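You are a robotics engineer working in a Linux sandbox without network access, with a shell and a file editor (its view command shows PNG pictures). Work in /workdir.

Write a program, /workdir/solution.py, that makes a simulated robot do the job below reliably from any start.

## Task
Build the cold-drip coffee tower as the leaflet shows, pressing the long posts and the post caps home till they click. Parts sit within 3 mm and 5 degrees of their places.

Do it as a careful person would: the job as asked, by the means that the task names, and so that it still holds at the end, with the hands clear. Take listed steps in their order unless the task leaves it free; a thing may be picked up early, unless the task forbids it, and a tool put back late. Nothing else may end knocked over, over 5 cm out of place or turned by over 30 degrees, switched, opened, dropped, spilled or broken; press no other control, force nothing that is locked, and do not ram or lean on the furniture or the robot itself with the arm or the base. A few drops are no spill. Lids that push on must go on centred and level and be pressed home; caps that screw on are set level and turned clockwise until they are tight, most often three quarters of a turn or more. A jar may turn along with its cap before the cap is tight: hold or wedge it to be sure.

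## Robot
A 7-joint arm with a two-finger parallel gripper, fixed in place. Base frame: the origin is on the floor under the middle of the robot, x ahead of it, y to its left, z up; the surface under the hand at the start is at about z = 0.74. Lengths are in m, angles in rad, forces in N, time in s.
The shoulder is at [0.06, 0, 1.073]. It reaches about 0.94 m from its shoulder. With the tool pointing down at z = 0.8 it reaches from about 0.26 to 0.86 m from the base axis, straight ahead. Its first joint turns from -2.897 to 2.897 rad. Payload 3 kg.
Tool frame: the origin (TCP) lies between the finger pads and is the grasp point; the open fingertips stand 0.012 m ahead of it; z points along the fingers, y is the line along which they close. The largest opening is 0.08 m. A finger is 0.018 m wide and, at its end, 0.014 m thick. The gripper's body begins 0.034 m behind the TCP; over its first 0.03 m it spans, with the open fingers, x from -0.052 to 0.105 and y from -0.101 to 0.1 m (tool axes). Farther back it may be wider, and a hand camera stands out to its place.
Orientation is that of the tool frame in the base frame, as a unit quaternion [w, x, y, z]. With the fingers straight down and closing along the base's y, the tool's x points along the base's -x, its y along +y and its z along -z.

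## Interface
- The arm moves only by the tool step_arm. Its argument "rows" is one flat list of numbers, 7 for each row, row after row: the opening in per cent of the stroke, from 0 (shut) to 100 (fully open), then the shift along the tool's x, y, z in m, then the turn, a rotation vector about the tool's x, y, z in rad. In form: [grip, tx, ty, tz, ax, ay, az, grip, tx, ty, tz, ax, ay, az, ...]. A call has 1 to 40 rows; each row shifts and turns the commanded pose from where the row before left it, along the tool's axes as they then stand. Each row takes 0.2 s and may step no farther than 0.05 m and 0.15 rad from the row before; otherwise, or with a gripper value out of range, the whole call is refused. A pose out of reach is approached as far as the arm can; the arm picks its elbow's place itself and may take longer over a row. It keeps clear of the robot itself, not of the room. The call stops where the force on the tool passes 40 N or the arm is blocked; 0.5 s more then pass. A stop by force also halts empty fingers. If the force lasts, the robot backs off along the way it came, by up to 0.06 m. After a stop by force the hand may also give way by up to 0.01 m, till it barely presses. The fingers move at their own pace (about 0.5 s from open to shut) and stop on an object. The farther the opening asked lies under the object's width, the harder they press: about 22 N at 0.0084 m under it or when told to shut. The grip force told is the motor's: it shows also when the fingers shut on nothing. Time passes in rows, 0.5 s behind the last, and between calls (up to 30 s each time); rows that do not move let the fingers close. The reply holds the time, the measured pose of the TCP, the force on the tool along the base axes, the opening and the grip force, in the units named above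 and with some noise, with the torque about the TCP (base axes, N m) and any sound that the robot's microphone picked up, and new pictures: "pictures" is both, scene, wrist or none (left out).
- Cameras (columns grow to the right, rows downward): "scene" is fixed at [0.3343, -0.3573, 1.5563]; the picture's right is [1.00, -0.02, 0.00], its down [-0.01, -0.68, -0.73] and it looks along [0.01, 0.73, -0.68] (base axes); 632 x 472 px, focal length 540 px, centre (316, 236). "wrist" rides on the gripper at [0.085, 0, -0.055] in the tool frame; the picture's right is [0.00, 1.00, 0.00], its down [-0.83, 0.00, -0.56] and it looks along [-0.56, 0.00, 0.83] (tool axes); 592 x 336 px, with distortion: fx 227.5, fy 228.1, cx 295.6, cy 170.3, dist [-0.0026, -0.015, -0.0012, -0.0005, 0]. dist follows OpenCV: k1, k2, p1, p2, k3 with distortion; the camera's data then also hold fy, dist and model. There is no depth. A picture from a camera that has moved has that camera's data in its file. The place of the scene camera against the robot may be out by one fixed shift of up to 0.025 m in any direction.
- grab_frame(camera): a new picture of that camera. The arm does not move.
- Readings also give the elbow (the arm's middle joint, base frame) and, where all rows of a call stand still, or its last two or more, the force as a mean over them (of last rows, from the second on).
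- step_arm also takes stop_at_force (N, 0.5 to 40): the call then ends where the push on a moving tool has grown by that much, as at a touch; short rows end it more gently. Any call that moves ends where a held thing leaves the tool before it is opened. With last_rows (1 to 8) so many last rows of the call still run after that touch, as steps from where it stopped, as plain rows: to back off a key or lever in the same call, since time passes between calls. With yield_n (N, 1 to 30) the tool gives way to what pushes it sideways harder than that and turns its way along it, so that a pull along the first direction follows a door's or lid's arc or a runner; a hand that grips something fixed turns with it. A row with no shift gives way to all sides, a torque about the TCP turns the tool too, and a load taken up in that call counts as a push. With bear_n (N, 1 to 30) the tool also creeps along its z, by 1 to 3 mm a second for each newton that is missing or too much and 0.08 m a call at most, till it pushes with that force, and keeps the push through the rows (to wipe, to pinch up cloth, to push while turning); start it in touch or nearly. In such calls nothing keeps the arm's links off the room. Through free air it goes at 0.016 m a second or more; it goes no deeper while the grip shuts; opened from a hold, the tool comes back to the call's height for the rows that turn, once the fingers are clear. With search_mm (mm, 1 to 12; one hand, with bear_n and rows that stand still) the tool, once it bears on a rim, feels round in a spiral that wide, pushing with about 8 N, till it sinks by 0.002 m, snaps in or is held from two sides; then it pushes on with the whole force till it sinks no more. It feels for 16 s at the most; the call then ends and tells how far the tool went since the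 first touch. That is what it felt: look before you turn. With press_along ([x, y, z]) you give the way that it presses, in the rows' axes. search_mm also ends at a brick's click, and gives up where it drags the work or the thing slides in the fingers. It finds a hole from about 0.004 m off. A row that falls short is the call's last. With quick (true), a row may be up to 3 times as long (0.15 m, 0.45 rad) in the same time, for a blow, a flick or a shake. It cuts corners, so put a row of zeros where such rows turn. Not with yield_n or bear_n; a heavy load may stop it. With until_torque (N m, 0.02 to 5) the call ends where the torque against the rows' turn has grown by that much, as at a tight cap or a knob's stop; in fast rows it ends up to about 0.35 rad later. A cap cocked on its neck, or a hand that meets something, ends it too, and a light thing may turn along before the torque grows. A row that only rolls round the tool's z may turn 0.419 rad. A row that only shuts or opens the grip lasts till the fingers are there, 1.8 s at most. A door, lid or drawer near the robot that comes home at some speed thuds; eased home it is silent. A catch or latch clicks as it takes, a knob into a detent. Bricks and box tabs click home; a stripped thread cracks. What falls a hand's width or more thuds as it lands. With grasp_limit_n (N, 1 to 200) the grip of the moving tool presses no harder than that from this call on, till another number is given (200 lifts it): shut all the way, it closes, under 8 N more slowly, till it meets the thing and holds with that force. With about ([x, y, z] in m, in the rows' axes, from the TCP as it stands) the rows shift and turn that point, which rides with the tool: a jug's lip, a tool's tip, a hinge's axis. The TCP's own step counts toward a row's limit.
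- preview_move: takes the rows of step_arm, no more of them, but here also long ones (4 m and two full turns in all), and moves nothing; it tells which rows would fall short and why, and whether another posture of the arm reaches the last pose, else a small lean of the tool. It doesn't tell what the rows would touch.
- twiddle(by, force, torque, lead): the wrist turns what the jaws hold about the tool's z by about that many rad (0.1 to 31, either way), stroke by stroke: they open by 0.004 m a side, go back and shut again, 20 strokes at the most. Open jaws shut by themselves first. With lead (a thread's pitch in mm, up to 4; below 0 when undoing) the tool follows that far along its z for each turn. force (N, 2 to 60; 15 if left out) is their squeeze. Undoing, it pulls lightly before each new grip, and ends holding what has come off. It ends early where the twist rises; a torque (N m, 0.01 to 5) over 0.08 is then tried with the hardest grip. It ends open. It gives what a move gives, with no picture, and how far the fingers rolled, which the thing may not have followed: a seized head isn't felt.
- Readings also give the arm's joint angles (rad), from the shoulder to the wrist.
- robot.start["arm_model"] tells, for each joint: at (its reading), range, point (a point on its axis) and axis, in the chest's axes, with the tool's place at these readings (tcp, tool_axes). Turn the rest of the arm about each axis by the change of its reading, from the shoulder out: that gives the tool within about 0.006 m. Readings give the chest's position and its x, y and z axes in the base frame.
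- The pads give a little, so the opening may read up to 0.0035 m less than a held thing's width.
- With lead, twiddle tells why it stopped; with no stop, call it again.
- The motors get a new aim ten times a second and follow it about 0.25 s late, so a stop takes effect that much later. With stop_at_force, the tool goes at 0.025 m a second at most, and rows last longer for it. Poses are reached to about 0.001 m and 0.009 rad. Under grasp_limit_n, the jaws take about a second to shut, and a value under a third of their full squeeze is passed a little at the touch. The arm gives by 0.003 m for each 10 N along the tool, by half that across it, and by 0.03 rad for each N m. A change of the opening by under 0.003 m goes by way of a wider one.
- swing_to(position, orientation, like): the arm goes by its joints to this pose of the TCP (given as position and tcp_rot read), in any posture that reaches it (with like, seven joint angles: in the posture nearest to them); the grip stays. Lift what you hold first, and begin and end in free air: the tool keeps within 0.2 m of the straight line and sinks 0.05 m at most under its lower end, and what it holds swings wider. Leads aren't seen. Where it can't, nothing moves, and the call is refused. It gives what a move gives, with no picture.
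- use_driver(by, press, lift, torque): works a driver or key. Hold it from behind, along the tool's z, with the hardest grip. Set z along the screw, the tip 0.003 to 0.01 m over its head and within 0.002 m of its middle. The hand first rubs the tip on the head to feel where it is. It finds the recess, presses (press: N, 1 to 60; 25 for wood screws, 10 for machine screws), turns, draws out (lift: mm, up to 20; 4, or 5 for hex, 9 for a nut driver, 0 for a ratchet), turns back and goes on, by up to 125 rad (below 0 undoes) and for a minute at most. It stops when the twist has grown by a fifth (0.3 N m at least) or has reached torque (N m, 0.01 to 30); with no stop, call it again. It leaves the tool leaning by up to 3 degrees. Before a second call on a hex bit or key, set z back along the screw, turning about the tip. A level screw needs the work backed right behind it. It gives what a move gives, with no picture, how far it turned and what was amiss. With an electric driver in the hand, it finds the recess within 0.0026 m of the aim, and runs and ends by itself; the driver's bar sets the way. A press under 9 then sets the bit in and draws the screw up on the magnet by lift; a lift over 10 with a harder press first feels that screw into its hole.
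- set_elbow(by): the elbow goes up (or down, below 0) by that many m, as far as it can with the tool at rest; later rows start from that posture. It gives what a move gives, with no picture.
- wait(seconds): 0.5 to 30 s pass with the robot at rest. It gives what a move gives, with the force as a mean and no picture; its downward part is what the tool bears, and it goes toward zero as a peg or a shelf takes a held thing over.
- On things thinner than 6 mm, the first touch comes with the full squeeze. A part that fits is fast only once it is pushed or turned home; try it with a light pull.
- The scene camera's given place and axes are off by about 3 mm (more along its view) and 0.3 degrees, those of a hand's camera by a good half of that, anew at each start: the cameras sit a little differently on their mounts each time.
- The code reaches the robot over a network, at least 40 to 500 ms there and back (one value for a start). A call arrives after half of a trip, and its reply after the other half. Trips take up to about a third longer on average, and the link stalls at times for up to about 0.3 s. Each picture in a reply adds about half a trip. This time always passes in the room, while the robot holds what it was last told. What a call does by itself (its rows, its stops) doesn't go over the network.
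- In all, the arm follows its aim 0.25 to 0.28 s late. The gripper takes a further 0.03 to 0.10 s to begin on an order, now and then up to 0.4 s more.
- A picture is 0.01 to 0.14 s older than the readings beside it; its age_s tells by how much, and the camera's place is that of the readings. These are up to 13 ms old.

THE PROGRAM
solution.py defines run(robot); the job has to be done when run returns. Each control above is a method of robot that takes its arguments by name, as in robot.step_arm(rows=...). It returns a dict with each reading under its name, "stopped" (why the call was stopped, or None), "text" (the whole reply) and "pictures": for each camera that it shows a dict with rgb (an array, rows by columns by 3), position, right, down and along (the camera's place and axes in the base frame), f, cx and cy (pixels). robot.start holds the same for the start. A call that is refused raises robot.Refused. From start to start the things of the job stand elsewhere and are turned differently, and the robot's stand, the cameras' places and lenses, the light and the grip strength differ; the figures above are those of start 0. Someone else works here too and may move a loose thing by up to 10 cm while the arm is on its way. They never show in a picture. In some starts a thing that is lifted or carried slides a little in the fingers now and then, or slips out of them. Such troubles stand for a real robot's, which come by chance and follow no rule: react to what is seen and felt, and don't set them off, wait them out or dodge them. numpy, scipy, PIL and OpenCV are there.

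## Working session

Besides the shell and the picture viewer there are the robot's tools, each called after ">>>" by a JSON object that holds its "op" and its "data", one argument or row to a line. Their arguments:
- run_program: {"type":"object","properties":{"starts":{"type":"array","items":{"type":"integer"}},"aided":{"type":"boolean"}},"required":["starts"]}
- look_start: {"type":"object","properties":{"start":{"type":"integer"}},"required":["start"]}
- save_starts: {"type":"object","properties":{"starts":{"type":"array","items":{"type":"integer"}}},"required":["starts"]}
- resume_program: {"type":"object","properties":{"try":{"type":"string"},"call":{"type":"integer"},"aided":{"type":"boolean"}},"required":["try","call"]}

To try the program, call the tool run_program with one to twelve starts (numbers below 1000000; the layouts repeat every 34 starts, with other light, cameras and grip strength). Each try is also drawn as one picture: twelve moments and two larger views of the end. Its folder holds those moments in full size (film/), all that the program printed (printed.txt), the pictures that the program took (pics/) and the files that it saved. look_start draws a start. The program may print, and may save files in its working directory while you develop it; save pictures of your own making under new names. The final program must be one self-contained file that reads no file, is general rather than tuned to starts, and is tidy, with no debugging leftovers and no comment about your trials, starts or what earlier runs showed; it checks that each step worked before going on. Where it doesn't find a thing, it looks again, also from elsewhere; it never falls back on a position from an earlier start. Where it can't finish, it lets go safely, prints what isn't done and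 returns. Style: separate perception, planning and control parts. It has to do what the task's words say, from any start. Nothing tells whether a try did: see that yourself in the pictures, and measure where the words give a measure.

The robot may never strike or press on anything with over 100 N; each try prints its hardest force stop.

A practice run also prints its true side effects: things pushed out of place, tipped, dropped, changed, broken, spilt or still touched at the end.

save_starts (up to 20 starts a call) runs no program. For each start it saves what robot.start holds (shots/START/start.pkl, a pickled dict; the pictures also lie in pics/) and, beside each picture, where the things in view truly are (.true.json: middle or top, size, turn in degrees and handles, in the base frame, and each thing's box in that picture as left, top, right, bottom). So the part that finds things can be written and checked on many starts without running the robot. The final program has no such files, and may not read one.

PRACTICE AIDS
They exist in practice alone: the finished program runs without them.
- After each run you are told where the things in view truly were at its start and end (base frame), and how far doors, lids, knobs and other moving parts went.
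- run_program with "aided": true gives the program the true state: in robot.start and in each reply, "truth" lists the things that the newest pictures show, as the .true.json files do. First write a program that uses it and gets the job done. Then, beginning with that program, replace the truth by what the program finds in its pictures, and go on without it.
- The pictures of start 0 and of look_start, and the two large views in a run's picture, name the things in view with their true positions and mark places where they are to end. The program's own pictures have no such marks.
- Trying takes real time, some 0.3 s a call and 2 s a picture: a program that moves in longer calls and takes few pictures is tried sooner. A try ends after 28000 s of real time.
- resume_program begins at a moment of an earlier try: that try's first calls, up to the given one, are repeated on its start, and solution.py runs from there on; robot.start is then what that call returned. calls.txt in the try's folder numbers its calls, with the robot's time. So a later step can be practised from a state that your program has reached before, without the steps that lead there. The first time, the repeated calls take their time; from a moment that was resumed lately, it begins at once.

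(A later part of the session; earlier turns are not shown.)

```bash
cd /workdir; cat src/e_find.py
```

```text
def likeness(tints, tint):
    """How well colours agree with a tint, from 0 to 1. Dark and strong colours vary more."""
    chroma = 0.03 + 0.025 * abs(tint[0]) + 0.15 * abs(tint[1])
    spread = np.float32([0.12 + 0.2 * abs(tint[0]), chroma, 0.8 * chroma])
    return np.exp(((tints - np.float32(tint)) / spread) ** 2 @ np.float32([-0.5] * 3))


class Chart:
    """Several views laid onto level planes over one square of the table, to find the parts standing there."""
    CELL = 2 * MM

    def __init__(self, views, middle, half, ground=TABLE):
        self.views, self.ground = views, ground
        self.size = 4 * int(half / self.CELL / 2)
        self.corner = flat(middle) - (self.size - 1) / 2 * self.CELL * np.array([1, 1, 0])

    def laid(self, height, images):
        """The weighted sum of one image for each view, laid onto the plane at that height, and the sum of the weights.

        images(view, lay) gives that image; lay carries one of the view's own onto the plane.
        """
        steps = (np.arange(self.size // 4) * 4 + 1.5) * self.CELL
        x, y = np.meshgrid(steps, steps)
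        points = self.corner + np.dstack([x, y, 0 * x + self.ground + height * MM])
        total, cover = 0, 0
        for view in self.views:
            pixels = view.project(points).clip(-1e4, 1e4).astype(np.float32)
            steep = (unit(view.camera.p - points)[..., 2].clip(0) ** 3).astype(np.float32)
            pixels, steep = (cv2.resize(coarse, (self.size, self.size)) for coarse in (pixels, steep))
            weight = steep * cv2.erode(cv2.remap(view.usable, pixels, None, cv2.INTER_NEAREST), None)
            total = total + weight * images(view, lambda image: cv2.remap(image, pixels, None, cv2.INTER_LINEAR))
            cover = cover + weight
        return total, cover

    def offsets(self, radius):
        steps = np.arange(-int(radius * MM / self.CELL) - 3, int(radius * MM / self.CELL) + 4) * self.CELL / MM
        return (steps[None] + 1j * steps[:, None]).astype(np.complex64)

    def roundness(self, radius, height):
        """How well the edges on a plane lie along a circle round each cell."""
        def directions(view, lay):
            light = lay(view.tint[..., 0])
            u, v = cv2.Sobel(light, cv2.CV_32F, 1, 0), cv2.Sobel(light, cv2.CV_32F, 0, 1)
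            return np.array([u * u - v * v, 2 * u * v]) / (u * u + v * v + 0.03)

        edges, cover = self.laid(height, directions)
        offsets = self.offsets(radius)
        ring = np.exp(-0.5 * ((np.abs(offsets) - radius) / 1.5) ** 2)
        ring /= ring.sum()
        turned = ring * np.exp(2j * np.angle(offsets))
        agreement = cv2.filter2D(edges[0], -1, turned.real.copy()) + cv2.filter2D(edges[1], -1, turned.imag.copy())
        return agreement.clip(0) / (cv2.filter2D(cover, -1, ring) + 0.1)

    def coloured(self, inner, outer, height, tint):
        """How well a ring-shaped area round each cell has that tint."""
        alike, cover = self.laid(height, lambda view, lay: lay(likeness(view.tint, tint)))
        distance = np.abs(self.offsets(outer))
        area = ((distance >= inner) & (distance <= outer)).astype(np.float32)
        area /= area.sum()
        return cv2.filter2D(alike, -1, area).clip(0) / (cv2.filter2D(cover, -1, area) + 0.05)

    def colour(self, kind):
        return np.prod([self.coloured(inner, outer, height + kind.raised, tint)
                        for inner, outer, height, tint in kind.patches], 0) ** (1 / len(kind.patches))

    def point(self, row, column):
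        return self.corner + [column * self.CELL, row * self.CELL, self.ground]

    def table_points(self, parts):
        """Points (x, y, z, distance to the edge) of the table: between the parts, and beside them where it is seen bare."""
        white, cover = self.laid(0, lambda view, lay: lay(np.float32(np.abs(view.tint / [0.35, 0.1, 0.1]).max(2) < 1)))
        cells = np.int32([(point - self.corner)[:2] / self.CELL for part in parts for point in part.pose(part.kind.hull(8))])
        among = cv2.fillConvexPoly(np.zeros(white.shape, np.uint8), cv2.convexHull(cells), 1) > 0
        beside = (ndimage.distance_transform_edt(~among) * self.CELL < 0.13) & (white > 0.7 * cover + 0.05)
        inset = ndimage.distance_transform_edt(among | beside) * self.CELL
        regions = ndimage.label(inset > 0.02)[0]
        rows, columns = 8 * np.array(np.nonzero((regions == np.bincount(regions[regions > 0]).argmax())[::8, ::8]))
        return np.array([(*self.point(row, column), inset[row, column]) for row, column in zip(rows, columns)])

    def guesses(self, kind, most):
        """The likeliest places of a kind on the table, the best first, each with its share of the usual score."""
        shape = np.mean([self.roundness(radius, height) for radius, height in kind.rings], 0)
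        score = shape * self.colour(kind) / kind.usual
        rows, columns = np.nonzero((score == ndimage.maximum_filter(score, 9)) & (score > 0.3))
        best = np.argsort(-score[rows, columns])[:most]
        return [(self.point(rows[i], columns[i]), float(score[rows[i], columns[i]])) for i in best]

    def rack_guesses(self, slots, most):
        """The likeliest poses of a rack in which these slots (kind, u, v) are filled."""
        maps = {kind: np.sqrt(self.colour(kind)) for kind in {kind for kind, _, _ in slots}}
        guesses = []
        for yaw in np.arange(0, 360, 2) * DEG:
            cells = np.round(standing((0, 0, 0), yaw)([(u, v, 0) for _, u, v in slots]) * MM / self.CELL).astype(int)
            score = sum(np.roll(maps[kind], (-y, -x), (0, 1)) for (kind, _, _), (x, y, _) in zip(slots, cells))
            guesses.append((score.max(), standing(self.point(*np.unravel_index(score.argmax(), score.shape)), yaw)))
        scores = np.array([score for score, _ in guesses])
        best = np.argsort(-scores * (scores == ndimage.maximum_filter1d(scores, 9, mode='wrap')))[:most]
        return [guesses[i][1] for i in best]


def best_views(views, part, most):
    """The views that show a part whole and from nearest."""
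    rim = [part.kind.radius * heading(angle) + z * UP for angle in range(6) for z in (0, part.kind.height)]
    merits = [view.sees(view.project(part.pose(rim))).mean() ** 2 / norm(view.camera.p - part.pose.p) for view in views]
    return [views[i] for i in np.argsort(merits)[::-1][:most] if merits[i] > 0]


def with_sockets(views, part):
    """A base or shelf, turned about its axis to where its three sockets break the wood's colour."""
    angles = np.arange(120) * 3 * DEG
    circle = part.pose(part.kind.height * UP + norm(SOCKETS[0]) * MM * np.array([heading(a) for a in angles]))
    total = np.zeros(len(angles))
    for view in views:
        pixels = view.project(circle)
        tints = sample(view.tint, pixels)
        odd = np.linalg.norm(tints - np.median(tints, 0), axis=1).clip(0, 0.6) * view.sees(pixels)
        total += ndimage.gaussian_filter1d(odd, 1, mode='wrap') - ndimage.gaussian_filter1d(odd, 4, mode='wrap')
    return Part(part.kind, part.pose @ standing((0, 0, 0), angles[np.argmax(total.reshape(3, -1).sum(0))]))


def screens_for(view, part, others):
    """The other parts that may hide some of this one, each with its pose in the camera's axes."""
    to_camera = view.camera.inverse()
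    middles = [other.middle - view.camera.p for other in [part, *others]]
    widths = [np.arctan2(np.hypot(other.kind.radius, other.kind.height / 2), 0.8 * norm(middle))
              for other, middle in zip([part, *others], middles)]
    return [(other.kind.lathes, to_camera @ other.pose) for other, middle, width in zip(others, middles[1:], widths[1:])
            if other is not part and unit(middle) @ unit(middles[0]) > np.cos(width + widths[0])]


def locate(views, parts, others=(), spread=4 * MM, swivel=0.0, reaches=(6, 4, 3, 2, 1.5)):
    """Shifts and turns the parts together, level, until they match the views. Returns that motion and the fit."""
    pivot = standing(np.mean([part.pose.p for part in parts], 0))

    def motion(x):
        return pivot.nudged([x[0], x[1], 0, 0, 0, x[2]]) @ pivot.inverse()

    def placing(view, part):
        return lambda x: view.camera.inverse() @ motion(x) @ part.pose

    sightings = [(view, part.kind.lathes, placing(view, part), screens_for(view, part, [*parts, *others]))
                 for view in views for part in parts]
    fit = fit_edges(sightings, [spread, spread, swivel + 1e-6], reaches)
    return motion(fit.x), fit


def locate_freely(views, part, others, spread, tilt, reaches):
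    """Shifts and tilts a part every way until it matches the views. Returns it in its new pose, and the fit."""
    half = Pose(UP * part.kind.height / 2)

    def pose(x):
        return (part.pose @ half).nudged(x) @ half.inverse()

    def placing(view):
        return lambda x: view.camera.inverse() @ pose(x)

    fit = fit_edges([(view, part.kind.lathes, placing(view), screens_for(view, part, others)) for view in views],
                    [spread] * 3 + [tilt, tilt, 0.05 if part.kind is SHELF else 1e-6], reaches)
    return Part(part.kind, pose(fit.x)), fit


def overlaps(part, others):
    return any(norm(flat(part.pose.p - other.pose.p)) < part.kind.radius + other.kind.radius - 6 * MM for other in others)


def identify(chart, wanted, known):
    """As many of the wanted kinds as can be found standing on the table, apart from the parts already known."""
    candidates = []
    for kind in dict.fromkeys(wanted):
        for point, score in chart.guesses(kind, wanted.count(kind) + 8):
            part = Part(kind, standing(point))
            views = best_views(chart.views, part, 4)
            if views and not overlaps(part, known):
                turns = kind in (BASE, SHELF)
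                part = with_sockets(views, part) if turns else part
                motion, fit = locate(views, [part], known, swivel=0.05 * turns, reaches=(3, 2, 1.5))
                if fit.support > 0.55:
                    candidates.append((fit.support + 0.3 * min(score, 1), Part(kind, motion @ part.pose)))
    found = []
    for merit, part in sorted(candidates, key=lambda candidate: -candidate[0]):
        taken = sum(other.kind is part.kind for other in found)
        if merit > 0.85 and taken < wanted.count(part.kind) and not overlaps(part, found):
            found.append(part)
    return found


def identify_rack(chart, slots, known):
    """The pose of the rack with these slots filled, or None."""
    best, support = None, 0.6
    for rack in chart.rack_guesses(slots, 3):
        parts = racked(rack, slots)
        views = best_views(chart.views, parts[len(parts) // 2], 4)
        if views and not any(overlaps(part, known) for part in parts):
            motion, fit = locate(views, parts, known, swivel=0.04, reaches=(4, 3, 2, 1.5))
            if fit.support > support:
                best, support = motion @ rack, fit.support
    return best


def squared_up(kind, grasp):
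    """A round part's pose in the tool's axes once the fingers have closed on it: midway between them, and along them."""
    if kind is SHELF:
        return grasp
    held_at = grasp(UP * grasp.inverse().p[2])
    turn = swing_between(grasp.axis, unit(grasp.axis * [1, 0, 1]))
    return Pose(held_at * [1, 0, 1] + turn @ (grasp.p - held_at), turn @ grasp.R)


def fit_in_hand(view, kind, grasp, spread, reaches):
    tool = view.camera.inverse() @ view.tool
    axes = Pose(R=grasp.R)

    def moved(x):
        return axes.nudged(x) @ axes.inverse() @ grasp

    fit = fit_edges([(view, kind.lathes, lambda x: tool @ moved(x), ())],
                    [*spread, 0.02 if kind is SHELF else 1e-6], reaches)
    return moved(fit.x), fit


def locate_in_hand(view, kind, grasp):
    """Where a held part is in the tool's axes, starting from the grasp last known."""
    firm, firm_fit = fit_in_hand(view, kind, grasp, [1 * MM, 1 * MM, 0.2 * MM, 0.006, 0.006], (6, 4, 3, 2, 1.5))
    slid, slid_fit = fit_in_hand(view, kind, grasp, [3 * MM, 3 * MM, 5 * MM, 0.04, 0.04], (20, 14, 10, 7, 5, 3, 2, 1.5))
    return slid if slid_fit.support > firm_fit.support + 0.1 else firm


def calibrate(views, base):
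    """Finds how the hand camera really sits, from views of the base from all sides. Returns that and the base's pose."""
    def pose(x):
        return base.pose.nudged([x[0], x[1], 0, 0, 0, x[2]])

    def placing(view):
        return lambda x: view.given.nudged(x[3:]).inverse() @ pose(x)

    fit = fit_edges([(view, BASE.lathes, placing(view), ()) for view in views],
                    [4 * MM, 4 * MM, 0.05] + [3 * MM] * 3 + [0.005] * 3, (6, 4, 3, 2, 1.5, 1.5))
    return fit.x[3:], pose(fit.x), fit


def standing_points(first, second):
    """Points of the room, from corners that two nearby views have in common."""
    before, after = (view.rgb.mean(2).astype(np.uint8) for view in (first, second))
    corners = cv2.goodFeaturesToTrack(before, 800, 0.02, 4, mask=cv2.erode(first.usable, np.ones((13, 13))))
    if corners is None:
        return np.zeros((0, 3))
    rays = first.rays(corners)
    guess = second.project(first.camera.p + 0.3 * rays).astype(np.float32)[:, None]
    tracking = dict(winSize=(13, 13), maxLevel=2, flags=cv2.OPTFLOW_USE_INITIAL_FLOW)
    there, tracked, _ = cv2.calcOpticalFlowPyrLK(before, after, corners, guess.copy(), **tracking)
    back = cv2.calcOpticalFlowPyrLK(after, before, there, there - (guess - corners), **tracking)[0]
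    others = second.rays(there)
    normal = np.cross(rays, others)
    depth = (np.cross(second.camera.p - first.camera.p, others) * normal).sum(1) / ((normal ** 2).sum(1) + 1e-12)
    points = first.camera.p + depth[:, None] * rays
    sound = (tracked[:, 0] > 0) & second.sees(there[:, 0]) & (np.linalg.norm(back - corners, axis=2)[:, 0] < 0.5)
    return points[sound & (depth > 0.05) & (np.linalg.norm(second.project(points) - there[:, 0], axis=1) < 0.7)]


def clutter_in(pairs, parts):
    """Whatever else stands up from the table, such as the leaflet, as thin columns (x, y, top, radius)."""
    points = np.vstack([standing_points(*pair) for pair in pairs])
    keep = (points[:, 2] > TABLE + 0.02) & (points[:, 2] < TABLE + 0.3)
    for part in parts:
        keep &= np.hypot(*(points - part.pose.p)[:, :2].T) > part.kind.radius + 0.025
    points = points[keep]
    points = points[(np.linalg.norm(points[:, None] - points, axis=2) < 0.03).sum(1) > 4]
    points = points[np.argsort(-points[:, 2])]
    points = points[np.unique(np.round(points[:, :2] / 0.02), axis=0, return_index=True)[1]]
    return np.c_[points, np.full(len(points), 0.012)]


def evidence(view, kind, known):
    """For each pixel, from -1 to 1: whether it shows a part of this kind that is not yet known.

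    That goes by colour. On the flat top of a wooden disc, a wooden part is told by its shading.
    """
    def covered(solids):
        mask = np.zeros(view.usable.shape, np.uint8)
        for points in map(view.camera.inverse(), solids):
            if points[:, 2].min() > 0.01:
                cv2.fillConvexPoly(mask, cv2.convexHull(view.pixels(points).clip(-1e4, 1e4).astype(np.int32)), 1)
        return mask

    def ring(part, radius, centre=(0, 0, 0)):
        return part.pose([(centre + radius * heading(angle)) * MM + part.kind.height * UP for angle in np.arange(24) * 15 * DEG])

    def hulls(parts):
        return cv2.dilate(covered(part.pose(part.kind.hull(12)) for part in parts), None, iterations=3) > 0

    alike = cv2.dilate(np.max([likeness(view.tint, tint) for tint in kind.tints], 0), None)
    signs = np.clip(3 * alike - 1, -1, 1)
    same = [part for part in known if part.kind.tints & kind.tints]
    discs = [part for part in same if part.kind in (BASE, SHELF)]
    shown = np.where(hulls(same), 0, np.where(hulls(known), signs.clip(0), signs))
    slopes = np.hypot(*np.gradient(cv2.GaussianBlur(view.tint[..., 0], (0, 0), 1.0)))
    shaded = np.minimum(signs, np.clip(cv2.GaussianBlur(slopes, (0, 0), 1.5) / 0.02 - 1, -0.3, 1))
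    for disc in discs:
        inner = disc.kind.rings[1][0]
        rims = covered([ring(disc, inner + 6), *(ring(disc, 10, socket) for socket in SOCKETS)])
        hidden = hulls(part for part in same if part is not disc and part.pose(UP * part.kind.height)[2] > disc.middle[2] + 0.01)
        shown = np.where((cv2.erode(covered([ring(disc, 80)]) & ~rims, None, iterations=2) > 0) & ~hidden, shaded, shown)
        shown = np.where((covered([ring(disc, inner - 10)]) > 0) & ~hidden, signs.clip(-0.3), shown)
    return (shown * view.usable).astype(np.float32)


def directions(spacing):
    """Unit vectors all round, about that many rad apart, among them the level and the upright ones."""
    leans = np.linspace(0, np.pi, 2 * int(np.ceil(np.pi / 2 / spacing)) + 1)
    return np.array([np.sin(lean) * heading(angle) + np.cos(lean) * UP for lean in leans
                     for angle in np.linspace(0, 2 * np.pi, int(2 * np.pi * np.sin(lean) / spacing) + 1, endpoint=False)])


def stray_guesses(views, kind, known, middle, half, ceiling):
    """Poses of any lean in which a part of this kind would fill space that has its colour from all sides, the best first."""
    cell = max(4 * MM, half / 100)
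    corner = flat(middle) + [-half, -half, TABLE + cell / 2]
    size = np.array([2 * half, 2 * half, ceiling - TABLE]) // cell
    cells = corner + cell * np.moveaxis(np.indices(size.astype(int), dtype=np.float32), 0, -1)
    total, count = 0, 0
    for view in views:
        pixels = view.project(cells)
        total, count = total + sample(evidence(view, kind, known), pixels), count + view.sees(pixels)
    cloud = total / (count + 1)

    half_axis = UP * kind.height / 2
    body = kind.hull(6) - half_axis
    body = body[np.hypot(*body.T[:2]) > kind.radius / 2] * [0.7, 0.7, 0.85]
    if kind.height > 2.2 * kind.radius:
        body = np.vstack([body, np.linspace(-0.9, 0.9, 12)[:, None] * half_axis])
    extent = max(kind.radius, kind.height / 2)
    smooth = ndimage.uniform_filter(cloud, 2 * int(0.6 * kind.radius / cell) + 1, mode='nearest').ravel()
    centres = cells.reshape(-1, 3)[np.argsort(-smooth)[:3000]]
    guesses = []
    for axis in directions(min(0.012 / extent, 0.5)):
        turned = pointing((0, 0, 0), axis)
        index = np.clip((centres[:, None] + turned(body) - corner) / cell + 0.5, 0, size - 1).astype(int)
        scores = cloud[index[..., 0], index[..., 1], index[..., 2]].mean(1)
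        gap = centres[:, 2] + turned(kind.hull(8) - half_axis)[:, 2].min() - TABLE
        scores = np.where(gap > -cell, scores - 0.1 * np.tanh(gap / 0.02), -1)
        for _ in range(3):
            best = scores.argmax()
            guesses.append((scores[best], centres[best], axis))
            scores[np.linalg.norm(centres - centres[best], axis=1) < 0.03] = -1
    chosen = []
    for score, centre, axis in sorted(guesses, key=lambda guess: -guess[0]):
        if score > 0.05 and len(chosen) < 90 and sum(norm(centre - other) < 0.03 for other, _ in chosen) < 40:
            chosen.append((centre, axis))
    return [pointing(centre - axis * kind.height / 2, axis) for centre, axis in chosen if kind is not SHELF or axis[2] > 0]


def find_astray(views, kind, known, guesses):
    """The part of that kind that the views show near one of the guessed poses, or None."""
    def refined(part, most, *limits):
        seen = best_views(views, part, most)
        part, fit = locate_freely(seen, with_sockets(seen, part) if kind is SHELF else part, known, *limits)
        twin = any(other.kind is kind and norm(other.middle - part.middle) < 0.01 for other in known)
        return part, fit.support * fit.count / (fit.count + 8) * (not twin)

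    rough = sorted((refined(Part(kind, pose), 3, 8 * MM, 0.15, (10, 6, 3, 2)) for pose in guesses), key=lambda pair: -pair[1])
    part, support = max((refined(part, 6, 3 * MM, 0.06, (5, 3, 2, 1.5, 1.5)) for part, _ in rough[:6]),
                        key=lambda pair: pair[1], default=(None, 0))
    if support < 0.55:
        return None
    return Part(kind, standing(part.pose.p, part.pose.yaw)) if part.pose.lean < 2 * DEG else part


def poses_near(part):
    """Poses that are easily mistaken for that of a part: a little to each side, and end for end."""
    reverse = part.pose.nudged([0, 0, part.kind.height, np.pi, 0, 0])
    return ([part.pose.shifted(shift * 3.5 * MM) for shift in np.vstack([0 * UP, np.eye(3), -np.eye(3)])]
            + [reverse.shifted(shift * MM * reverse.axis) for shift in (-12, 0, 12) if part.kind is not SHELF])


class Bench:
    """What is known to be on the table: the loose parts, the tower from its base up, and other things."""

    def __init__(self):
        self.loose, self.tower = [], []
        self.rack, self.slots = None, list(RACK_SLOTS)
        self.clutter = np.zeros((0, 4))
        self.spots = np.zeros((0, 4))   # points of the table, each with its distance to the edge
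        self.shunned = []               # poses of the tool at which something went wrong

    @property
    def parts(self):
        return self.tower + self.loose

    def missing(self):
        return [kind for kind in KINDS for _ in range(kind.count - sum(part.kind is kind for part in self.parts))]

    def add(self, part):
        self.loose.append(part)
        if part.slot and part.slot not in self.slots:
            self.slots.append(part.slot)

    def remove(self, part):
        self.loose.remove(part)
        self.slots = [slot for slot in self.slots if slot != part.slot]

    def move_tower(self, motion):
        for part in self.tower:
            part.pose = motion @ part.pose

    def take_in(self, chart):
        """Adds the missing parts that stand in the chart, on the table or in the rack."""
        if len(self.slots) > 1 and not any(part.slot for part in self.loose):
            rack = identify_rack(chart, self.slots, self.parts)
            if rack:
                self.rack, self.loose = rack, self.loose + racked(rack, self.slots)
        self.loose += identify(chart, [kind for kind in self.missing() if not kind.raised], self.parts)

    def homes(self, kind):
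        """Parts of this kind as they would stand in the empty slots of the rack."""
        empty = [slot for slot in RACK_SLOTS if slot[0] is kind and all(part.slot != slot for part in self.loose)]
        return racked(self.rack, empty) if self.rack else []

    def open_seats(self, kind):
        return [seat for step in steps_left(self.tower)[:1] if step.kind is kind for seat in seats(step, self.tower)]

    def stray(self, views, kind, middle, half):
        """A missing part of this kind that the views show in any pose, or None."""
        ceiling = max(part.middle[2] for part in self.tower) + 0.12
        guesses = stray_guesses(views, kind, self.parts, middle, half, ceiling)
        return find_astray(views, kind, self.parts, self.open_seats(kind) + [home.pose for home in self.homes(kind)] + guesses)

    def take_back(self, part):
        """Adds a part that was astray: to the tower or the rack if it has fallen into a place there."""
        if any(sits_at(part, seat) for seat in self.open_seats(part.kind)):
            self.tower.append(part)
        else:
            self.add(next((home for home in self.homes(part.kind) if sits_at(part, home.pose)), part))

    def check(self, views, place):
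        """Forgets the parts near a place that the views show to be gone. Of the tower, only the uncovered ones count."""
        uncovered = [part for part in self.tower[1:] if not any(
            other.pose.p[2] > part.pose.p[2] + 5 * MM and norm(flat(other.pose.p - part.pose.p)) < other.kind.radius
            for other in self.tower)]
        for part in self.loose + uncovered:
            if norm(flat(part.middle - place)) < 0.2:
                motion, fit = locate(best_views(views, part, 4), [part], self.parts, swivel=0.03 * (part.kind is SHELF))
                if part in uncovered:
                    if fit.count > 40 and fit.support < 0.35:
                        self.tower.remove(part)
                elif fit.support > 0.5:
                    part.pose = motion @ part.pose
                elif fit.count > 20:
                    self.loose.remove(part)

    def follow_tower(self, views):
        """Finds the tower again, wherever it has been pushed, by its topmost disc. Tells whether it did."""
        disc = [part for part in self.tower if part.kind in (BASE, SHELF)][-1]
        motions = [Pose()]
        for point, _ in Chart(views, disc.pose.p, 0.25, disc.pose.p[2]).guesses(disc.kind, 2):
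            yaw = with_sockets(views, Part(disc.kind, standing(point))).pose.yaw
            motions += [standing(point, yaw + turn * DEG) @ disc.pose.inverse() for turn in (0, 120, 240)]
        best, support = None, 0.45
        for motion in motions:
            parts = [Part(part.kind, motion @ part.pose) for part in self.tower]
            further, fit = locate(best_views(views, parts[0], 3), parts, swivel=0.04)
            if fit.support > support:
                best, support = further @ motion, fit.support + 0.02
        if best:
            self.move_tower(best)
        return best is not None
```

```bash
cd /workdir; cat src/f_plan.py
```

```text
# ============================================================== planning

SHOULDER = np.array([0.06, 0.0, 1.073])
UPPER_ARM, FOREARM, LONGEST_REACH = 0.3266, 0.3928, 0.712
WRIST_TURN = (-100 * DEG, 195 * DEG)
FINGERTIP, FINGER_HALF_WIDTH = 12 * MM, 9 * MM


def polar(radius, angle, z):
    return flat(SHOULDER) + radius * heading(angle) + z * UP


def azimuth(point):
    return float(np.arctan2(point[1] - SHOULDER[1], point[0] - SHOULDER[0]))


def outreach(point):
    return norm(flat(point - SHOULDER))


def attitude(tool):
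    """The hand's yaw, counted from straight away from the shoulder, and its pitch."""
    yaw = np.arctan2(-tool.R[0, 1], tool.R[1, 1])
    middle = np.mean(WRIST_TURN)
    return middle + wrap(yaw - azimuth(tool.p) - middle), float(np.arcsin(tool.axis @ heading(yaw)))


@lru_cache(maxsize=256)
def arm_joints(tool):
    """Where the wrist and the elbow are, with the elbow up, and the wrist's hinge, which points to the arm's left."""
    behind = tool.p - 0.207 * tool.axis
    hinge = left = heading(azimuth(behind) + np.pi / 2)
    for _ in range(3):
        wrist = behind - 0.088 * unit(cross(tool.axis, hinge))
        span, line = min(norm(wrist - SHOULDER), LONGEST_REACH), unit(wrist - SHOULDER)
        along = (UPPER_ARM ** 2 - FOREARM ** 2 + span ** 2) / (2 * span)
        elbow = SHOULDER + along * line + np.sqrt(max(UPPER_ARM ** 2 - along ** 2, 0)) * unit(UP - line * line[2])
        hinge = cross(unit(wrist - elbow), tool.axis)
        hinge = unit(hinge * np.sign(hinge @ left) + 0.1 * left)
    return wrist, elbow, hinge


def headroom(tool):
    """How far the arm can raise the tool from this pose; below zero if it has to be lower, or cannot be taken."""
    wrist, elbow, hinge = arm_joints(tool)
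    bend = cross(unit(wrist - elbow), tool.axis) @ hinge
    across, up = outreach(wrist), wrist[2] - SHOULDER[2]
    if bend < -0.25 or across < 0.13 or across > LONGEST_REACH:
        return -1.0
    half = np.sqrt(LONGEST_REACH ** 2 - across ** 2)
    return half - up if up > -half else -1.0


def lattice(xs, ys, zs, radius=0):
    return np.array([(x, y, z, radius) for x in xs for y in ys for z in zs]) * MM


# The hand as balls (x, y, z, radius) in the tool's axes: body, black box, camera, bracket and last link.
HAND = np.vstack([lattice((-20, 0, 20), np.linspace(-101, 101, 19), (-34,)),
                  lattice((-24, 24), np.linspace(-101, 101, 9), (-65, -95)),
                  lattice((-52, -36), (-16, 0, 16), (-43, -78)),
                  lattice((72, 88, 105), (-12, 0, 12), (-47, -78)),
                  lattice((50,), (0,), (-85,), 12),
                  lattice((0,), (0,), (-140, -175, -210, -245), 52)])
# The wrist and the forearm as balls (toward the elbow, along the wrist's hinge, radius).
LIMB = np.array([(0, -5, 58), (0, 35, 58), (0, 78, 58), (60, 85, 52), (120, 75, 55), (180, 35, 68), (250, 0, 75)]) * MM


def fingers(opening):
    return np.vstack([lattice((-9, 9), side * (opening / MM / 2 + np.array(thickness)), (z,))
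                      for side in (-1, 1) for z, thickness in ((12, (0, 14)), (-6, (17,)), (-22, (26,)))])


def carried(kind, grasp):
    """A held part as balls in the tool's axes. grasp is the part's pose in those axes."""
    rim = np.array([0 * UP] + [kind.radius * heading(angle) for angle in np.arange(16) * np.pi / 8])
    points = np.vstack([rim, rim[::2] + kind.height * UP, np.linspace(0, kind.height, 6)[:, None] * UP])
    return np.c_[grasp(points), np.zeros(len(points))]


def placed(balls, tool):
    return np.hstack([tool(balls[:, :3]), balls[:, 3:]])


def robot_balls(tool):
    """The hand, the wrist and the forearm as balls in the room."""
    wrist, elbow, hinge = arm_joints(tool)
    limb = wrist + LIMB[:, :2] @ [unit(elbow - wrist), hinge]
    return np.vstack([placed(HAND, tool), np.c_[limb, LIMB[:, 2]]])


def columns_of(parts):
    """Parts as upright columns (x, y, top, radius) that enclose them."""
    columns = [np.zeros((0, 4))]
    for part in parts:
        corners = part.kind.corners
        if part.pose.lean < 2 * DEG:
            rings = [(r, z) for r, z in corners if np.sum((corners[:, 0] >= r) & (corners[:, 1] >= z)) == 1]
        else:
            rings = [*corners, *((corners[:, 0].max(), z) for z in np.arange(0.02, part.kind.height - 0.02, 0.012))]
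        columns.append([(*(part.pose(UP * z) + r * np.sin(part.pose.lean) * UP), r) for r, z in rings])
    return np.vstack(columns)


def obstacles(bench, without=None):
    """Everything on the table as columns."""
    columns = [columns_of([part for part in bench.parts if part is not without]), bench.clutter]
    if bench.rack:
        columns.append(np.c_[bench.rack(RACK_TOP[:, :3] * MM), RACK_TOP[:, 3] * MM])
    return np.vstack(columns)


def gaps(balls, columns):
    """For each ball and column: how far the ball's middle is beside the column, and how far above it."""
    return (cdist(balls[:, :2], columns[:, :2]) - columns[:, 3]).clip(0), balls[:, 2:3] - columns[:, 2]


def clearances(balls, columns):
    beside, above = gaps(balls, columns)
    return (np.sqrt(beside ** 2 + above.clip(0) ** 2) - balls[:, 3:]).min(0)


def rise_needed(balls, columns, margin):
    beside, above = gaps(balls, columns)
    bulge = (balls[:, 3:] + margin) ** 2 - beside ** 2
    return float(np.max(np.sqrt(bulge[bulge > 0]) - above[bulge > 0], initial=0))


BULGES = sorted([*product((0, 0.05, -0.05, 0.1, -0.1), repeat=2), (0.2, 0.2)], key=norm)


def sweep(start, goal, early, late):
    """Poses from start to goal, level with the lower of the two, on a curve that bulges toward the robot early and late."""
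    (turn, pitch), (last_turn, last_pitch) = attitude(start), attitude(goal)
    chord = flat(goal.p - start.p)
    length = norm(chord) + norm([early, late])
    count = int(max(length / 0.025, abs(last_turn - turn) / 0.12, abs(last_pitch - pitch) / 0.1)) + 3
    inward = unit(np.cross(UP, chord))
    inward *= np.sign(inward @ (SHOULDER - start.p))
    poses = []
    for share in np.linspace(0, 1, count)[1:-1]:
        point = start.p + share * chord + (early + share * (late - early)) * np.sin(np.pi * share) * inward
        radius = max(outreach(point), min(0.32, outreach(start.p), outreach(goal.p)))
        poses.append(Pose(polar(radius, azimuth(point), min(start.p[2], goal.p[2])),
                          hand_down(azimuth(point) + turn + share * (last_turn - turn), pitch + share * (last_pitch - pitch))))
    return [start, *poses, goal]


def route(start, goal, columns, load, low):
    """Poses that lead from start to goal, round or over everything; None if the arm cannot go high enough.

    load is what hangs under the hand, as balls in the tool's axes. A low route climbs only where it has to, so that
    a part that slips does not fall far; any other stays at its greatest height all the way.
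    """
    for margin in (0.035, 0.02):
        options = []
        for bulge in BULGES:
            poses = sweep(start, goal, *bulge)
            needed = np.array([pose.p[2] + max(rise_needed(robot_balls(pose), columns, margin),
                                               rise_needed(placed(load, pose), columns, 0.02 if low else margin))
                               for pose in poses])
            lowest = ndimage.maximum_filter1d(needed, 3)
            apart = np.abs(np.subtract.outer(range(len(poses)), range(len(poses))))
            heights = np.minimum((lowest - low * 0.03 * apart).max(1), [pose.p[2] + headroom(pose) for pose in poses])
            if np.all(heights >= lowest - 5 * MM):
                options.append((heights.max() + heights.mean() + 0.5 * norm(bulge), poses, heights))
                if not low or heights.max() < max(needed[0], needed[-1]) + 0.03:
                    break
        if options:
            _, poses, heights = min(options, key=lambda option: option[0])
            return [pose.shifted(UP * (z - pose.p[2])) for pose, z in zip(poses, heights)] + [goal]
    return None


@dataclass
class Grip:
    """How the hand stands when it holds a part. With a skew, a lying part swivels by that angle as the fingers close."""
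    yaw: float
    pitch: float
    hold: Hold
    skew: float = 0.0

    @property
    def depth(self):
        """How far the fingers reach under the tool's origin."""
        return FINGERTIP * np.cos(self.pitch) + FINGER_HALF_WIDTH * abs(np.sin(self.pitch))

    @property
    def width(self):
        return self.hold.width * MM

    @property
    def slant_cost(self):
        return (self.pitch / (20 * DEG)) ** 2 + abs(self.skew) / (3 * DEG)

    def opening(self, gap):
        """The opening that leaves this gap on either side of the part."""
        return self.width / np.cos(self.skew) + 2 * FINGERTIP * abs(np.tan(self.skew)) + 2 * gap

    def on(self, part):
        """The tool's pose for this grip on a part. The fingers stay clear of what it rests on."""
        R, axis = hand_down(self.yaw, self.pitch), part.pose.axis
        lift = self.hold.height * MM - FINGERTIP * R[:, 2] @ axis + FINGER_HALF_WIDTH * abs(R[:, 0] @ axis)
        point = part.pose(lift * UP) + self.hold.offset * MM * R[:, 1]
        return Pose(point + max(max(part.lowest, TABLE) + 2 * MM + self.depth - point[2], 0) * UP, R)

    def grasp(self, part):
        """The pose that the part will have in the tool's axes."""
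        return squared_up(part.kind, self.on(part).inverse() @ part.pose)


YAWS = np.arange(36) * 10 * DEG
PITCHES = np.array([0, 10, -10, 20, -20, 27, -27, 34, -34, 42, -42]) * DEG
SLANTS, STEEPEST = np.arange(-180, 180, 4) * DEG, 66 * DEG
SKEWS = np.array([12, -12, 24, -24, 36, -36, 48, -48]) * DEG
JAW_GAP, RELEASE_GAP, HOVER = 9 * MM, 4 * MM, 12 * MM
EASY = 24   # the cost up to which a fallen part is set upright straight away


def grips_for(pose, slant, hold, skew=0.0):
    """The grips in which the fingers close level, and meet a part in this pose at that slant to its axis."""
    if np.sin(pose.lean) < np.sin(UPRIGHT):
        options = [] if skew else [(pose.yaw + YAWS, wrap(slant - np.pi * (pose.axis[2] < 0)))]
    else:
        toward = np.arctan2(pose.axis[1], pose.axis[0]) + skew
        options = [([toward], wrap(slant - pose.lean)), ([toward + np.pi], wrap(slant + pose.lean))]
    return [Grip(yaw, pitch, hold, skew) for yaws, pitch in options if abs(pitch) < STEEPEST for yaw in yaws]


def grip_choices(part, level):
    """The slants, holds and skews worth trying on a part; level says that it is upright and is to stay so."""
    if level:
        return list(product(PITCHES, part.kind.holds, [0.0]))
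    holds = part.kind.holds + part.kind.spare
    return [*product(SLANTS, holds, [0.0]), *product(SLANTS[::3], [hold for hold in holds if hold.width < 25], SKEWS)]


def can_swivel(part, pose, others):
    """Whether a lying part can swing round to this pose without running into anything."""
    spine = np.array([(0, 0, z, part.kind.radius) for z in np.linspace(0, part.kind.height, 12)])
    before, *after = (clearances(placed(spine, between(part.pose, pose, share)), others) for share in (0, 0.5, 1))
    return np.all(np.min(after, 0) > np.minimum(before - 3 * MM, 0))


def grip_cost(part, grip, others, gap, rise, shunned=()):
    """How awkward and how tight a grip on a part is; infinite if it cannot be had.

    The hand has to be able to rise that far from it, and then far enough to take the part over its neighbours.
    shunned are poses of the tool at which something went wrong before.
    """
    tool = grip.on(part)
    turn = attitude(tool)[0]
    if not WRIST_TURN[0] <= turn <= WRIST_TURN[1] or headroom(tool) < rise:
        return np.inf
    body, tips = robot_balls(tool), placed(fingers(grip.opening(gap)), tool.shifted(5 * MM * UP))
    beside_part = placed(body, part.pose.inverse())
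    beside_part[:, 2] = np.where(beside_part[:, 2] < 0, part.kind.height - beside_part[:, 2], beside_part[:, 2])
    clear = np.concatenate([np.minimum(clearances(body, others), clearances(tips, others)),
                            clearances(beside_part, columns_of([Part(part.kind, Pose())])),
                            [(body[:, 2] - body[:, 3]).min() - TABLE]]) - 10 * MM * min(abs(grip.pitch), 0.4)
    if clear.min() < 2 * MM or grip.skew and not can_swivel(part, tool @ grip.grasp(part), others):
        return np.inf
    if headroom(tool) < rise_needed(np.vstack([body, placed(carried(part.kind, grip.grasp(part)), tool)]), others, 0.02):
        return np.inf
    tight = 8 * np.sort(np.exp(-clear / (7 * MM)))[-5:].sum()
    stretched = np.exp((norm(arm_joints(tool)[0] - SHOULDER) - LONGEST_REACH) / 0.01)
    tried = sum(6 * np.exp(-(norm(pose.p - tool.p) / 0.06) ** 2 - (norm(pose.R - tool.R) / 0.6) ** 2) for pose in shunned)
    lever = 25 * norm(flat(tool.p - part.middle)) * (not part.upright)
    return tight + stretched + tried + lever + (turn / np.pi) ** 2 + grip.slant_cost


@dataclass
class Transfer:
    """A part, where it is to go, the grips at both ends, and the tool's way between them."""
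    part: Part
    goal: Pose
    take: Grip
    put: Grip
    cost: float
    path: list


def close_to(columns, point):
    return columns[np.hypot(*(columns[:, :2] - point[:2]).T) < 0.45]


def can_take(part, bench):
    near = close_to(obstacles(bench, part), part.middle)
    return any(np.isfinite(grip_cost(part, grip, near, JAW_GAP, 0.04))
               for choice in grip_choices(part, part.upright) for grip in grips_for(part.pose, *choice))


def transfers(part, goal, bench):
    """The ways to move a part to a goal, the best first: one for each hold and each slant of the fingers to the part."""
    kind, columns, arrived = part.kind, obstacles(bench, part), Part(part.kind, goal)
    here, there = close_to(columns, part.middle), close_to(columns, goal.p)
    level = part.upright and arrived.upright
    pairs = [(grips_for(part.pose, slant, hold, skew), grips_for(goal, slant, hold)) for slant, hold, skew in grip_choices(part, level)]
    choices = [(sum(min(grip.slant_cost for grip in grips) for grips in pair), *pair) for pair in pairs if all(pair)]
    found = []
    for least, takes, puts in [*sorted(choices, key=lambda choice: choice[0]), (np.inf, [], [])]:
        while found and found[0][0] < least + 1:
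            cost, take, put = found.pop(0)
            path = route(take.on(part), put.on(arrived), columns, carried(kind, take.grasp(part)), low=True)
            if path:
                yield Transfer(part, goal, take, put, cost, [take.on(part), *path])
        costs = [grip_cost(part, grip, here, JAW_GAP, 0.04, bench.shunned) for grip in takes]
        if np.isfinite(costs).any():
            rise = kind.entry * MM + HOVER
            costs = np.add.outer(costs, [grip_cost(arrived, grip, there, RELEASE_GAP, rise, bench.shunned) for grip in puts])
            if kind is SHELF and level:
                costs[np.subtract.outer(range(len(takes)), range(len(puts))) % (len(YAWS) // 3) > 0] = np.inf
            i, j = np.unravel_index(np.argmin(costs), costs.shape)
            if np.isfinite(costs[i, j]):
                found = sorted([*found, (costs[i, j], takes[i], puts[j])], key=lambda option: option[0])


def ways_to_fit(step, bench):
    """The ways to do a step. A fallen part goes first, then those near the tower, which hinders more as it grows."""
    parts = [part for part in bench.loose if part.kind is step.kind and (part.upright or step.kind is not SHELF)]
    for part in sorted(parts, key=lambda part: (part.upright, norm(part.pose.p - bench.tower[0].pose.p))):
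        for seat in sorted(seats(step, bench.tower), key=lambda pose: -norm(pose.p - part.pose.p)):
            yield from transfers(part, seat.shifted(step.drop * MM * UP), bench)


def imagined(bench, gone=(), come=()):
    """The bench as it would be without some of its loose parts, and with others."""
    other = copy(bench)
    other.loose = [part for part in bench.loose if part not in gone] + list(come)
    return other


def stranded(bench):
    """The parts that the hand could not bring to the tower from where they are when their turn comes."""
    future, found = bench, []
    for step in steps_left(bench.tower):
        way = next(ways_to_fit(step, future), None)
        part = way.part if way else next((part for part in future.loose if part.kind is step.kind), None)
        if part and not way:
            found.append(part)
        future = imagined(future, gone=[part])
        future.tower = future.tower + [Part(step.kind, seats(step, future.tower)[0])]
    return found


def in_the_way(part, bench):
    """The fewest of its neighbours that have to go before the hand can get at a part."""
    others = sorted((other for other in bench.loose if other is not part and other.kind.stands),
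                    key=lambda other: norm(flat(other.middle - part.middle)) - other.kind.radius)[:4]
    groups = (group for count in range(4) for group in combinations(others, count))
    return next((group for group in groups if can_take(part, imagined(bench, gone=group))), ())


def free_poses(part, shapes, bench, most):
    """Clear places within easy reach for a part in one of these poses about the origin, the best first."""
    columns, spots, table = obstacles(bench, part), bench.spots[:, :3], KDTree(bench.spots[:, :2])
    shy = [bench.tower[0], *(other for other in bench.loose if not other.upright and other is not part)]
    ease = np.min([np.hypot(*(spots - other.middle).T[:2]) for other in shy], 0).clip(0, 0.28)
    ease -= 0.4 * np.abs(np.hypot(*(spots - SHOULDER).T[:2]) - 0.54)
    options = []
    for shape in shapes:
        room = np.full(len(spots), 0.06)
        for x, y, _, radius in columns_of([Part(part.kind, shape)]):
            off, nearest = table.query(spots[:, :2] + [x, y])
            room = np.minimum(room, gaps(np.c_[spots + [x, y, 0], room], columns)[0].min(1) - radius)
            room = np.minimum(room, bench.spots[nearest, 3] - off - radius - 0.015)
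        options += [(2 * free + easy, shape.shifted(spot)) for spot, free, easy in zip(spots, room, ease) if free > 0.012]
    best = [part.pose]
    for _, pose in sorted(options, key=lambda option: -option[0]):
        if len(best) <= most and all(norm(pose.p - other.p) + 0.08 * norm(pose.axis - other.axis) > 0.05 for other in best):
            best.append(pose)
    return best[1:]


def ways_to_stand(part, bench):
    """The ways to stand a part in a clear place."""
    if part.kind.stands and can_take(part, bench):
        for pose in free_poses(part, [standing((0, 0, 0), part.pose.yaw)], bench, 8):
            yield from transfers(part, pose, bench)


def onward_cost(part, bench):
    """How awkward it is to set a fallen part upright: on the table, or else in its seat if that is ready."""
    step = next(step for step in steps_left(bench.tower) if step.kind is part.kind)
    ready = any(other.kind is step.guide for other in bench.tower)
    way = next(chain(ways_to_stand(part, bench), transfers(part, seats(step, bench.tower)[0], bench) if ready else ()), None)
    return way.cost if way else np.inf


def ways_to_lay(part, bench):
    """The ways to lay a fallen part in a clear place from which it is easier to set upright."""
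    kind = part.kind
    if part.upright or kind is SHELF or not can_take(part, bench):
        return
    shapes = [pointing(kind.radius * UP - kind.height / 2 * heading(yaw), heading(yaw)) for yaw in YAWS[::3]]
    awkward = []
    for pose in free_poses(part, shapes, bench, 30):
        laid = Part(kind, pose)
        way = next(transfers(part, pose, bench), None)
        cost = onward_cost(laid, imagined(bench, gone=[part], come=[laid])) if way else np.inf
        if cost < EASY:
            yield way
        elif way:
            awkward.append((cost, way))
    yield from (way for _, way in sorted(awkward, key=lambda option: option[0]))


def pressing_pose(part, bench):
    """A pose in which the shut fingertips rest on top of a part, or None."""
    grips = [Grip(yaw, pitch, Hold(part.kind.height / MM, 0)) for pitch in PITCHES for yaw in YAWS[::2]]
    columns = obstacles(bench, part)
    costs = [grip_cost(part, grip, columns, 0.0, 0.01, bench.shunned) for grip in grips]
    tool = grips[np.argmin(costs)].on(part)
    return tool.shifted(-FINGERTIP * flat(tool.axis)) if np.isfinite(min(costs)) else None


def pillar_tops(tower):
    """The topmost part over each of the base's sockets, the one added last first."""
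    pillars = [[part for part in tower[1:] if norm(flat(part.pose.p - socket)) < 0.02] for socket in tower[0].pose(SOCKETS * MM)]
    return sorted((pillar[-1] for pillar in pillars if pillar), key=tower.index, reverse=True)


def backdrop_shift(way, hover, tower):
    """Where to hold a part, from over its seat, so that both stand out in a picture."""
    if way.part.kind is LONG_POST and way.part.upright:
        return flat(tower[0].pose.p - way.goal.p)
    return -2 * way.put.hold.offset * MM * hover.R[:, 1]


def next_probe(misses):
    """Where an opening most likely is (along, across), given the offsets at which a part caught on its rim."""
    grid = np.dstack(np.meshgrid(*[np.arange(-16, 17) * 0.5 * MM] * 2))
    chance = np.exp(-0.5 * ((grid / [3 * MM, 2 * MM]) ** 2).sum(2))
    for miss in misses:
        chance *= 1 - 0.9 * np.exp(-(np.linalg.norm(grid - miss, axis=2) / (1.3 * MM)) ** 4)
    return grid.reshape(-1, 2)[np.argmax(ndimage.gaussian_filter(chance, 1.5))]


def within_reach(pose):
    """The pose, or one nearer to the robot if the arm cannot stretch that far."""
    while headroom(pose) < 0 and outreach(pose.p) > 0.5:
        pose = pose.shifted(-0.01 * heading(azimuth(pose.p)))
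    return pose


def resting_pose(angle):
    """A pose high over everything on the table."""
    return Pose(polar(0.45, angle, TABLE + 0.52), hand_down(angle))


def survey_poses(base, turned=0.0):
    """Rows of places from which the hand camera sees the whole table round the base, the outer row last."""
    rows = [(0.33, -10, (-36, 0, 36)), (np.clip(outreach(base) - 0.1, 0.42, 0.55), 0, (45, 15, -15, -45)),
            (min(outreach(base) + 0.08, 0.72), 0, (-44, -22, 0, 22, 44))]
    return [[Pose(polar(radius, azimuth(base) + turn * DEG, TABLE + 0.32),
                  hand_down(azimuth(base) + turn * DEG + turned, pitch * DEG))
             for turn in turns] for radius, pitch, turns in rows]


def poses_round(point, height):
    """Three poses from which the hand camera sees a point, each from another side."""
    poses = []
    for turn in (20, -95, 135):
        yaw = azimuth(point) + turn * DEG
        spot = point - 0.03 * heading(yaw)
        poses.append(Pose(polar(max(outreach(spot), 0.3), azimuth(spot), TABLE + height), hand_down(azimuth(spot) + turn * DEG)))
    return poses
```

```bash
cd /workdir; cat src/g_arm.py
```

```text
# ============================================================== control

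class Trouble(Exception):
    """A step did not work."""


class Dropped(Trouble):
    """The part has left the fingers."""


class Lost(Exception):
    """A part that the job needs cannot be found."""


class Arm:
    """Moves the tool, and keeps track of what it was told and of what it felt and heard."""

    def __init__(self, robot):
        self.robot = robot
        self.clicks = 0     # joints heard to click home, less those heard to come loose
        self.note(robot.start)
        self.aim = self.tool
        self.jaws = STROKE

    def note(self, reply):
        self.reply = reply
        w, x, y, z = reply['tcp_rot']
        self.tool = Pose(reply['position'], Rotation.from_quat([x, y, z, w]).as_matrix())
        self.force = np.array(reply.get('mean force', reply['contact_force']))
        self.opening = reply['grip_width']
        for line in reply['text'].splitlines():
            if line.startswith('heard:'):
                self.clicks += line.count('snap') - line.count('pop')

    def rows(self, poses):
        rows = []
        for last, pose in zip([self.aim] + poses, poses):
            step = last.inverse() @ pose
            rows += [100 * self.jaws / STROKE, *step.p, *turn_of(step.R)]
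        return [float(number) for number in rows]

    def can_follow(self, poses):
        """Whether the arm's joints would let the tool go through the poses."""
        picked = np.unique(np.linspace(0, len(poses) - 1, 38).round().astype(int))
        try:
            return 'row' not in self.robot.preview_move(rows=self.rows([poses[i] for i in picked])).get('would fall short', '')
        except self.robot.Refused:
            return False

    def send(self, poses, **options):
        """One call with a row for each pose. Tells whether it ended at a touch that was asked for."""
        try:
            self.note(self.robot.step_arm(rows=self.rows(poses), **options))
        except self.robot.Refused as refusal:
            raise Trouble(f'the arm refused a move ({refusal})') from refusal
        began, self.aim = self.aim, poses[-1]
        stopped = self.reply['stopped']
        if stopped and 'as was asked' in self.reply['text']:
            way = unit(self.aim.p - began.p)
            self.aim = Pose(began.p + way * (way @ (self.tool.p - began.p)), began.R)
            return True
        if stopped or 'out of reach' in self.reply['text']:
            self.aim = self.tool
            if 'left the tool' in self.reply['text']:
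                raise Dropped('the part slipped out of the fingers')
            raise Trouble(f'the arm was stopped ({stopped or "out of reach"})')
        return False

    def steps(self, poses, stride):
        steps = []
        for last, pose in zip([self.aim] + poses, poses):
            count = int(max(norm(pose.p - last.p) / stride, norm(turn_of(last.R.T @ pose.R)) / 0.14)) + 1
            steps += [between(last, pose, (k + 1) / count) for k in range(count)]
        return steps

    def move(self, *poses, stride=0.04, rest=0, **options):
        """Goes through the poses in free air."""
        steps = self.steps(list(poses), stride) + [poses[-1]] * rest
        while len(steps) > 40:
            self.send(steps[:30])
            self.raise_elbow()
            steps = steps[30:]
        self.send(steps, **options)

    def raise_elbow(self):
        """Turns of the wrist make the elbow swing aside and down. This brings it back to where the plans take it to be."""
        if self.reply['elbow'][2] < arm_joints(self.tool)[1][2] - 6 * MM:
            self.note(self.robot.set_elbow(by=0.3))

    @property
    def twisted(self):
        return abs(self.reply['joint angles'][2]) > 1.2

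    def untwist(self):
        """Swings the arm, with the tool where it is, to the posture in which all its hinges are level."""
        like = [azimuth(self.tool.p), 0.0, 0.0, 1.8, 0.0, 1.3, 0.0]
        with suppress(self.robot.Refused):
            self.note(self.robot.swing_to(position=self.reply['position'], orientation=self.reply['tcp_rot'], like=like))
            self.aim = self.tool

    def feel(self, shift, force, stride=0.002):
        """Goes straight on, slowly, until the shift is made or the tool meets that force. Tells whether it did."""
        steps = self.steps([self.aim.shifted(shift)], stride) if norm(shift) > 0.5 * MM else []
        return any(self.send(steps[k:k + 40], stop_at_force=force) for k in range(0, len(steps), 40))

    def correct(self, pose, share=1.0):
        """Makes the move that the readings show to be left to a pose nearby, or a share of it."""
        self.move(Pose(self.aim.p + share * (pose.p - self.tool.p),
                       rotation(share * turn_of(pose.R @ self.tool.R.T)) @ self.aim.R), stride=0.02, rest=1)

    def settle_at(self, pose, tolerance):
        for share in (1.0, 0.7, 0.6, 0.5):
            left = pose.p - self.tool.p
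            if norm(left * [1, 1, 0.5]) < tolerance and norm(turn_of(pose.R @ self.tool.R.T)) < 0.008:
                break
            self.correct(pose, share)

    def set_jaws(self, opening):
        self.jaws = min(opening, STROKE)
        self.send([self.aim])

    def picture(self, *poses, stride=0.04):
        """What the hand camera shows once the tool has gone through the poses and come to rest."""
        self.move(*(poses or [self.aim]), stride=stride, rest=3 if poses else 0, pictures='wrist')
        return self.reply['pictures']['wrist']
```

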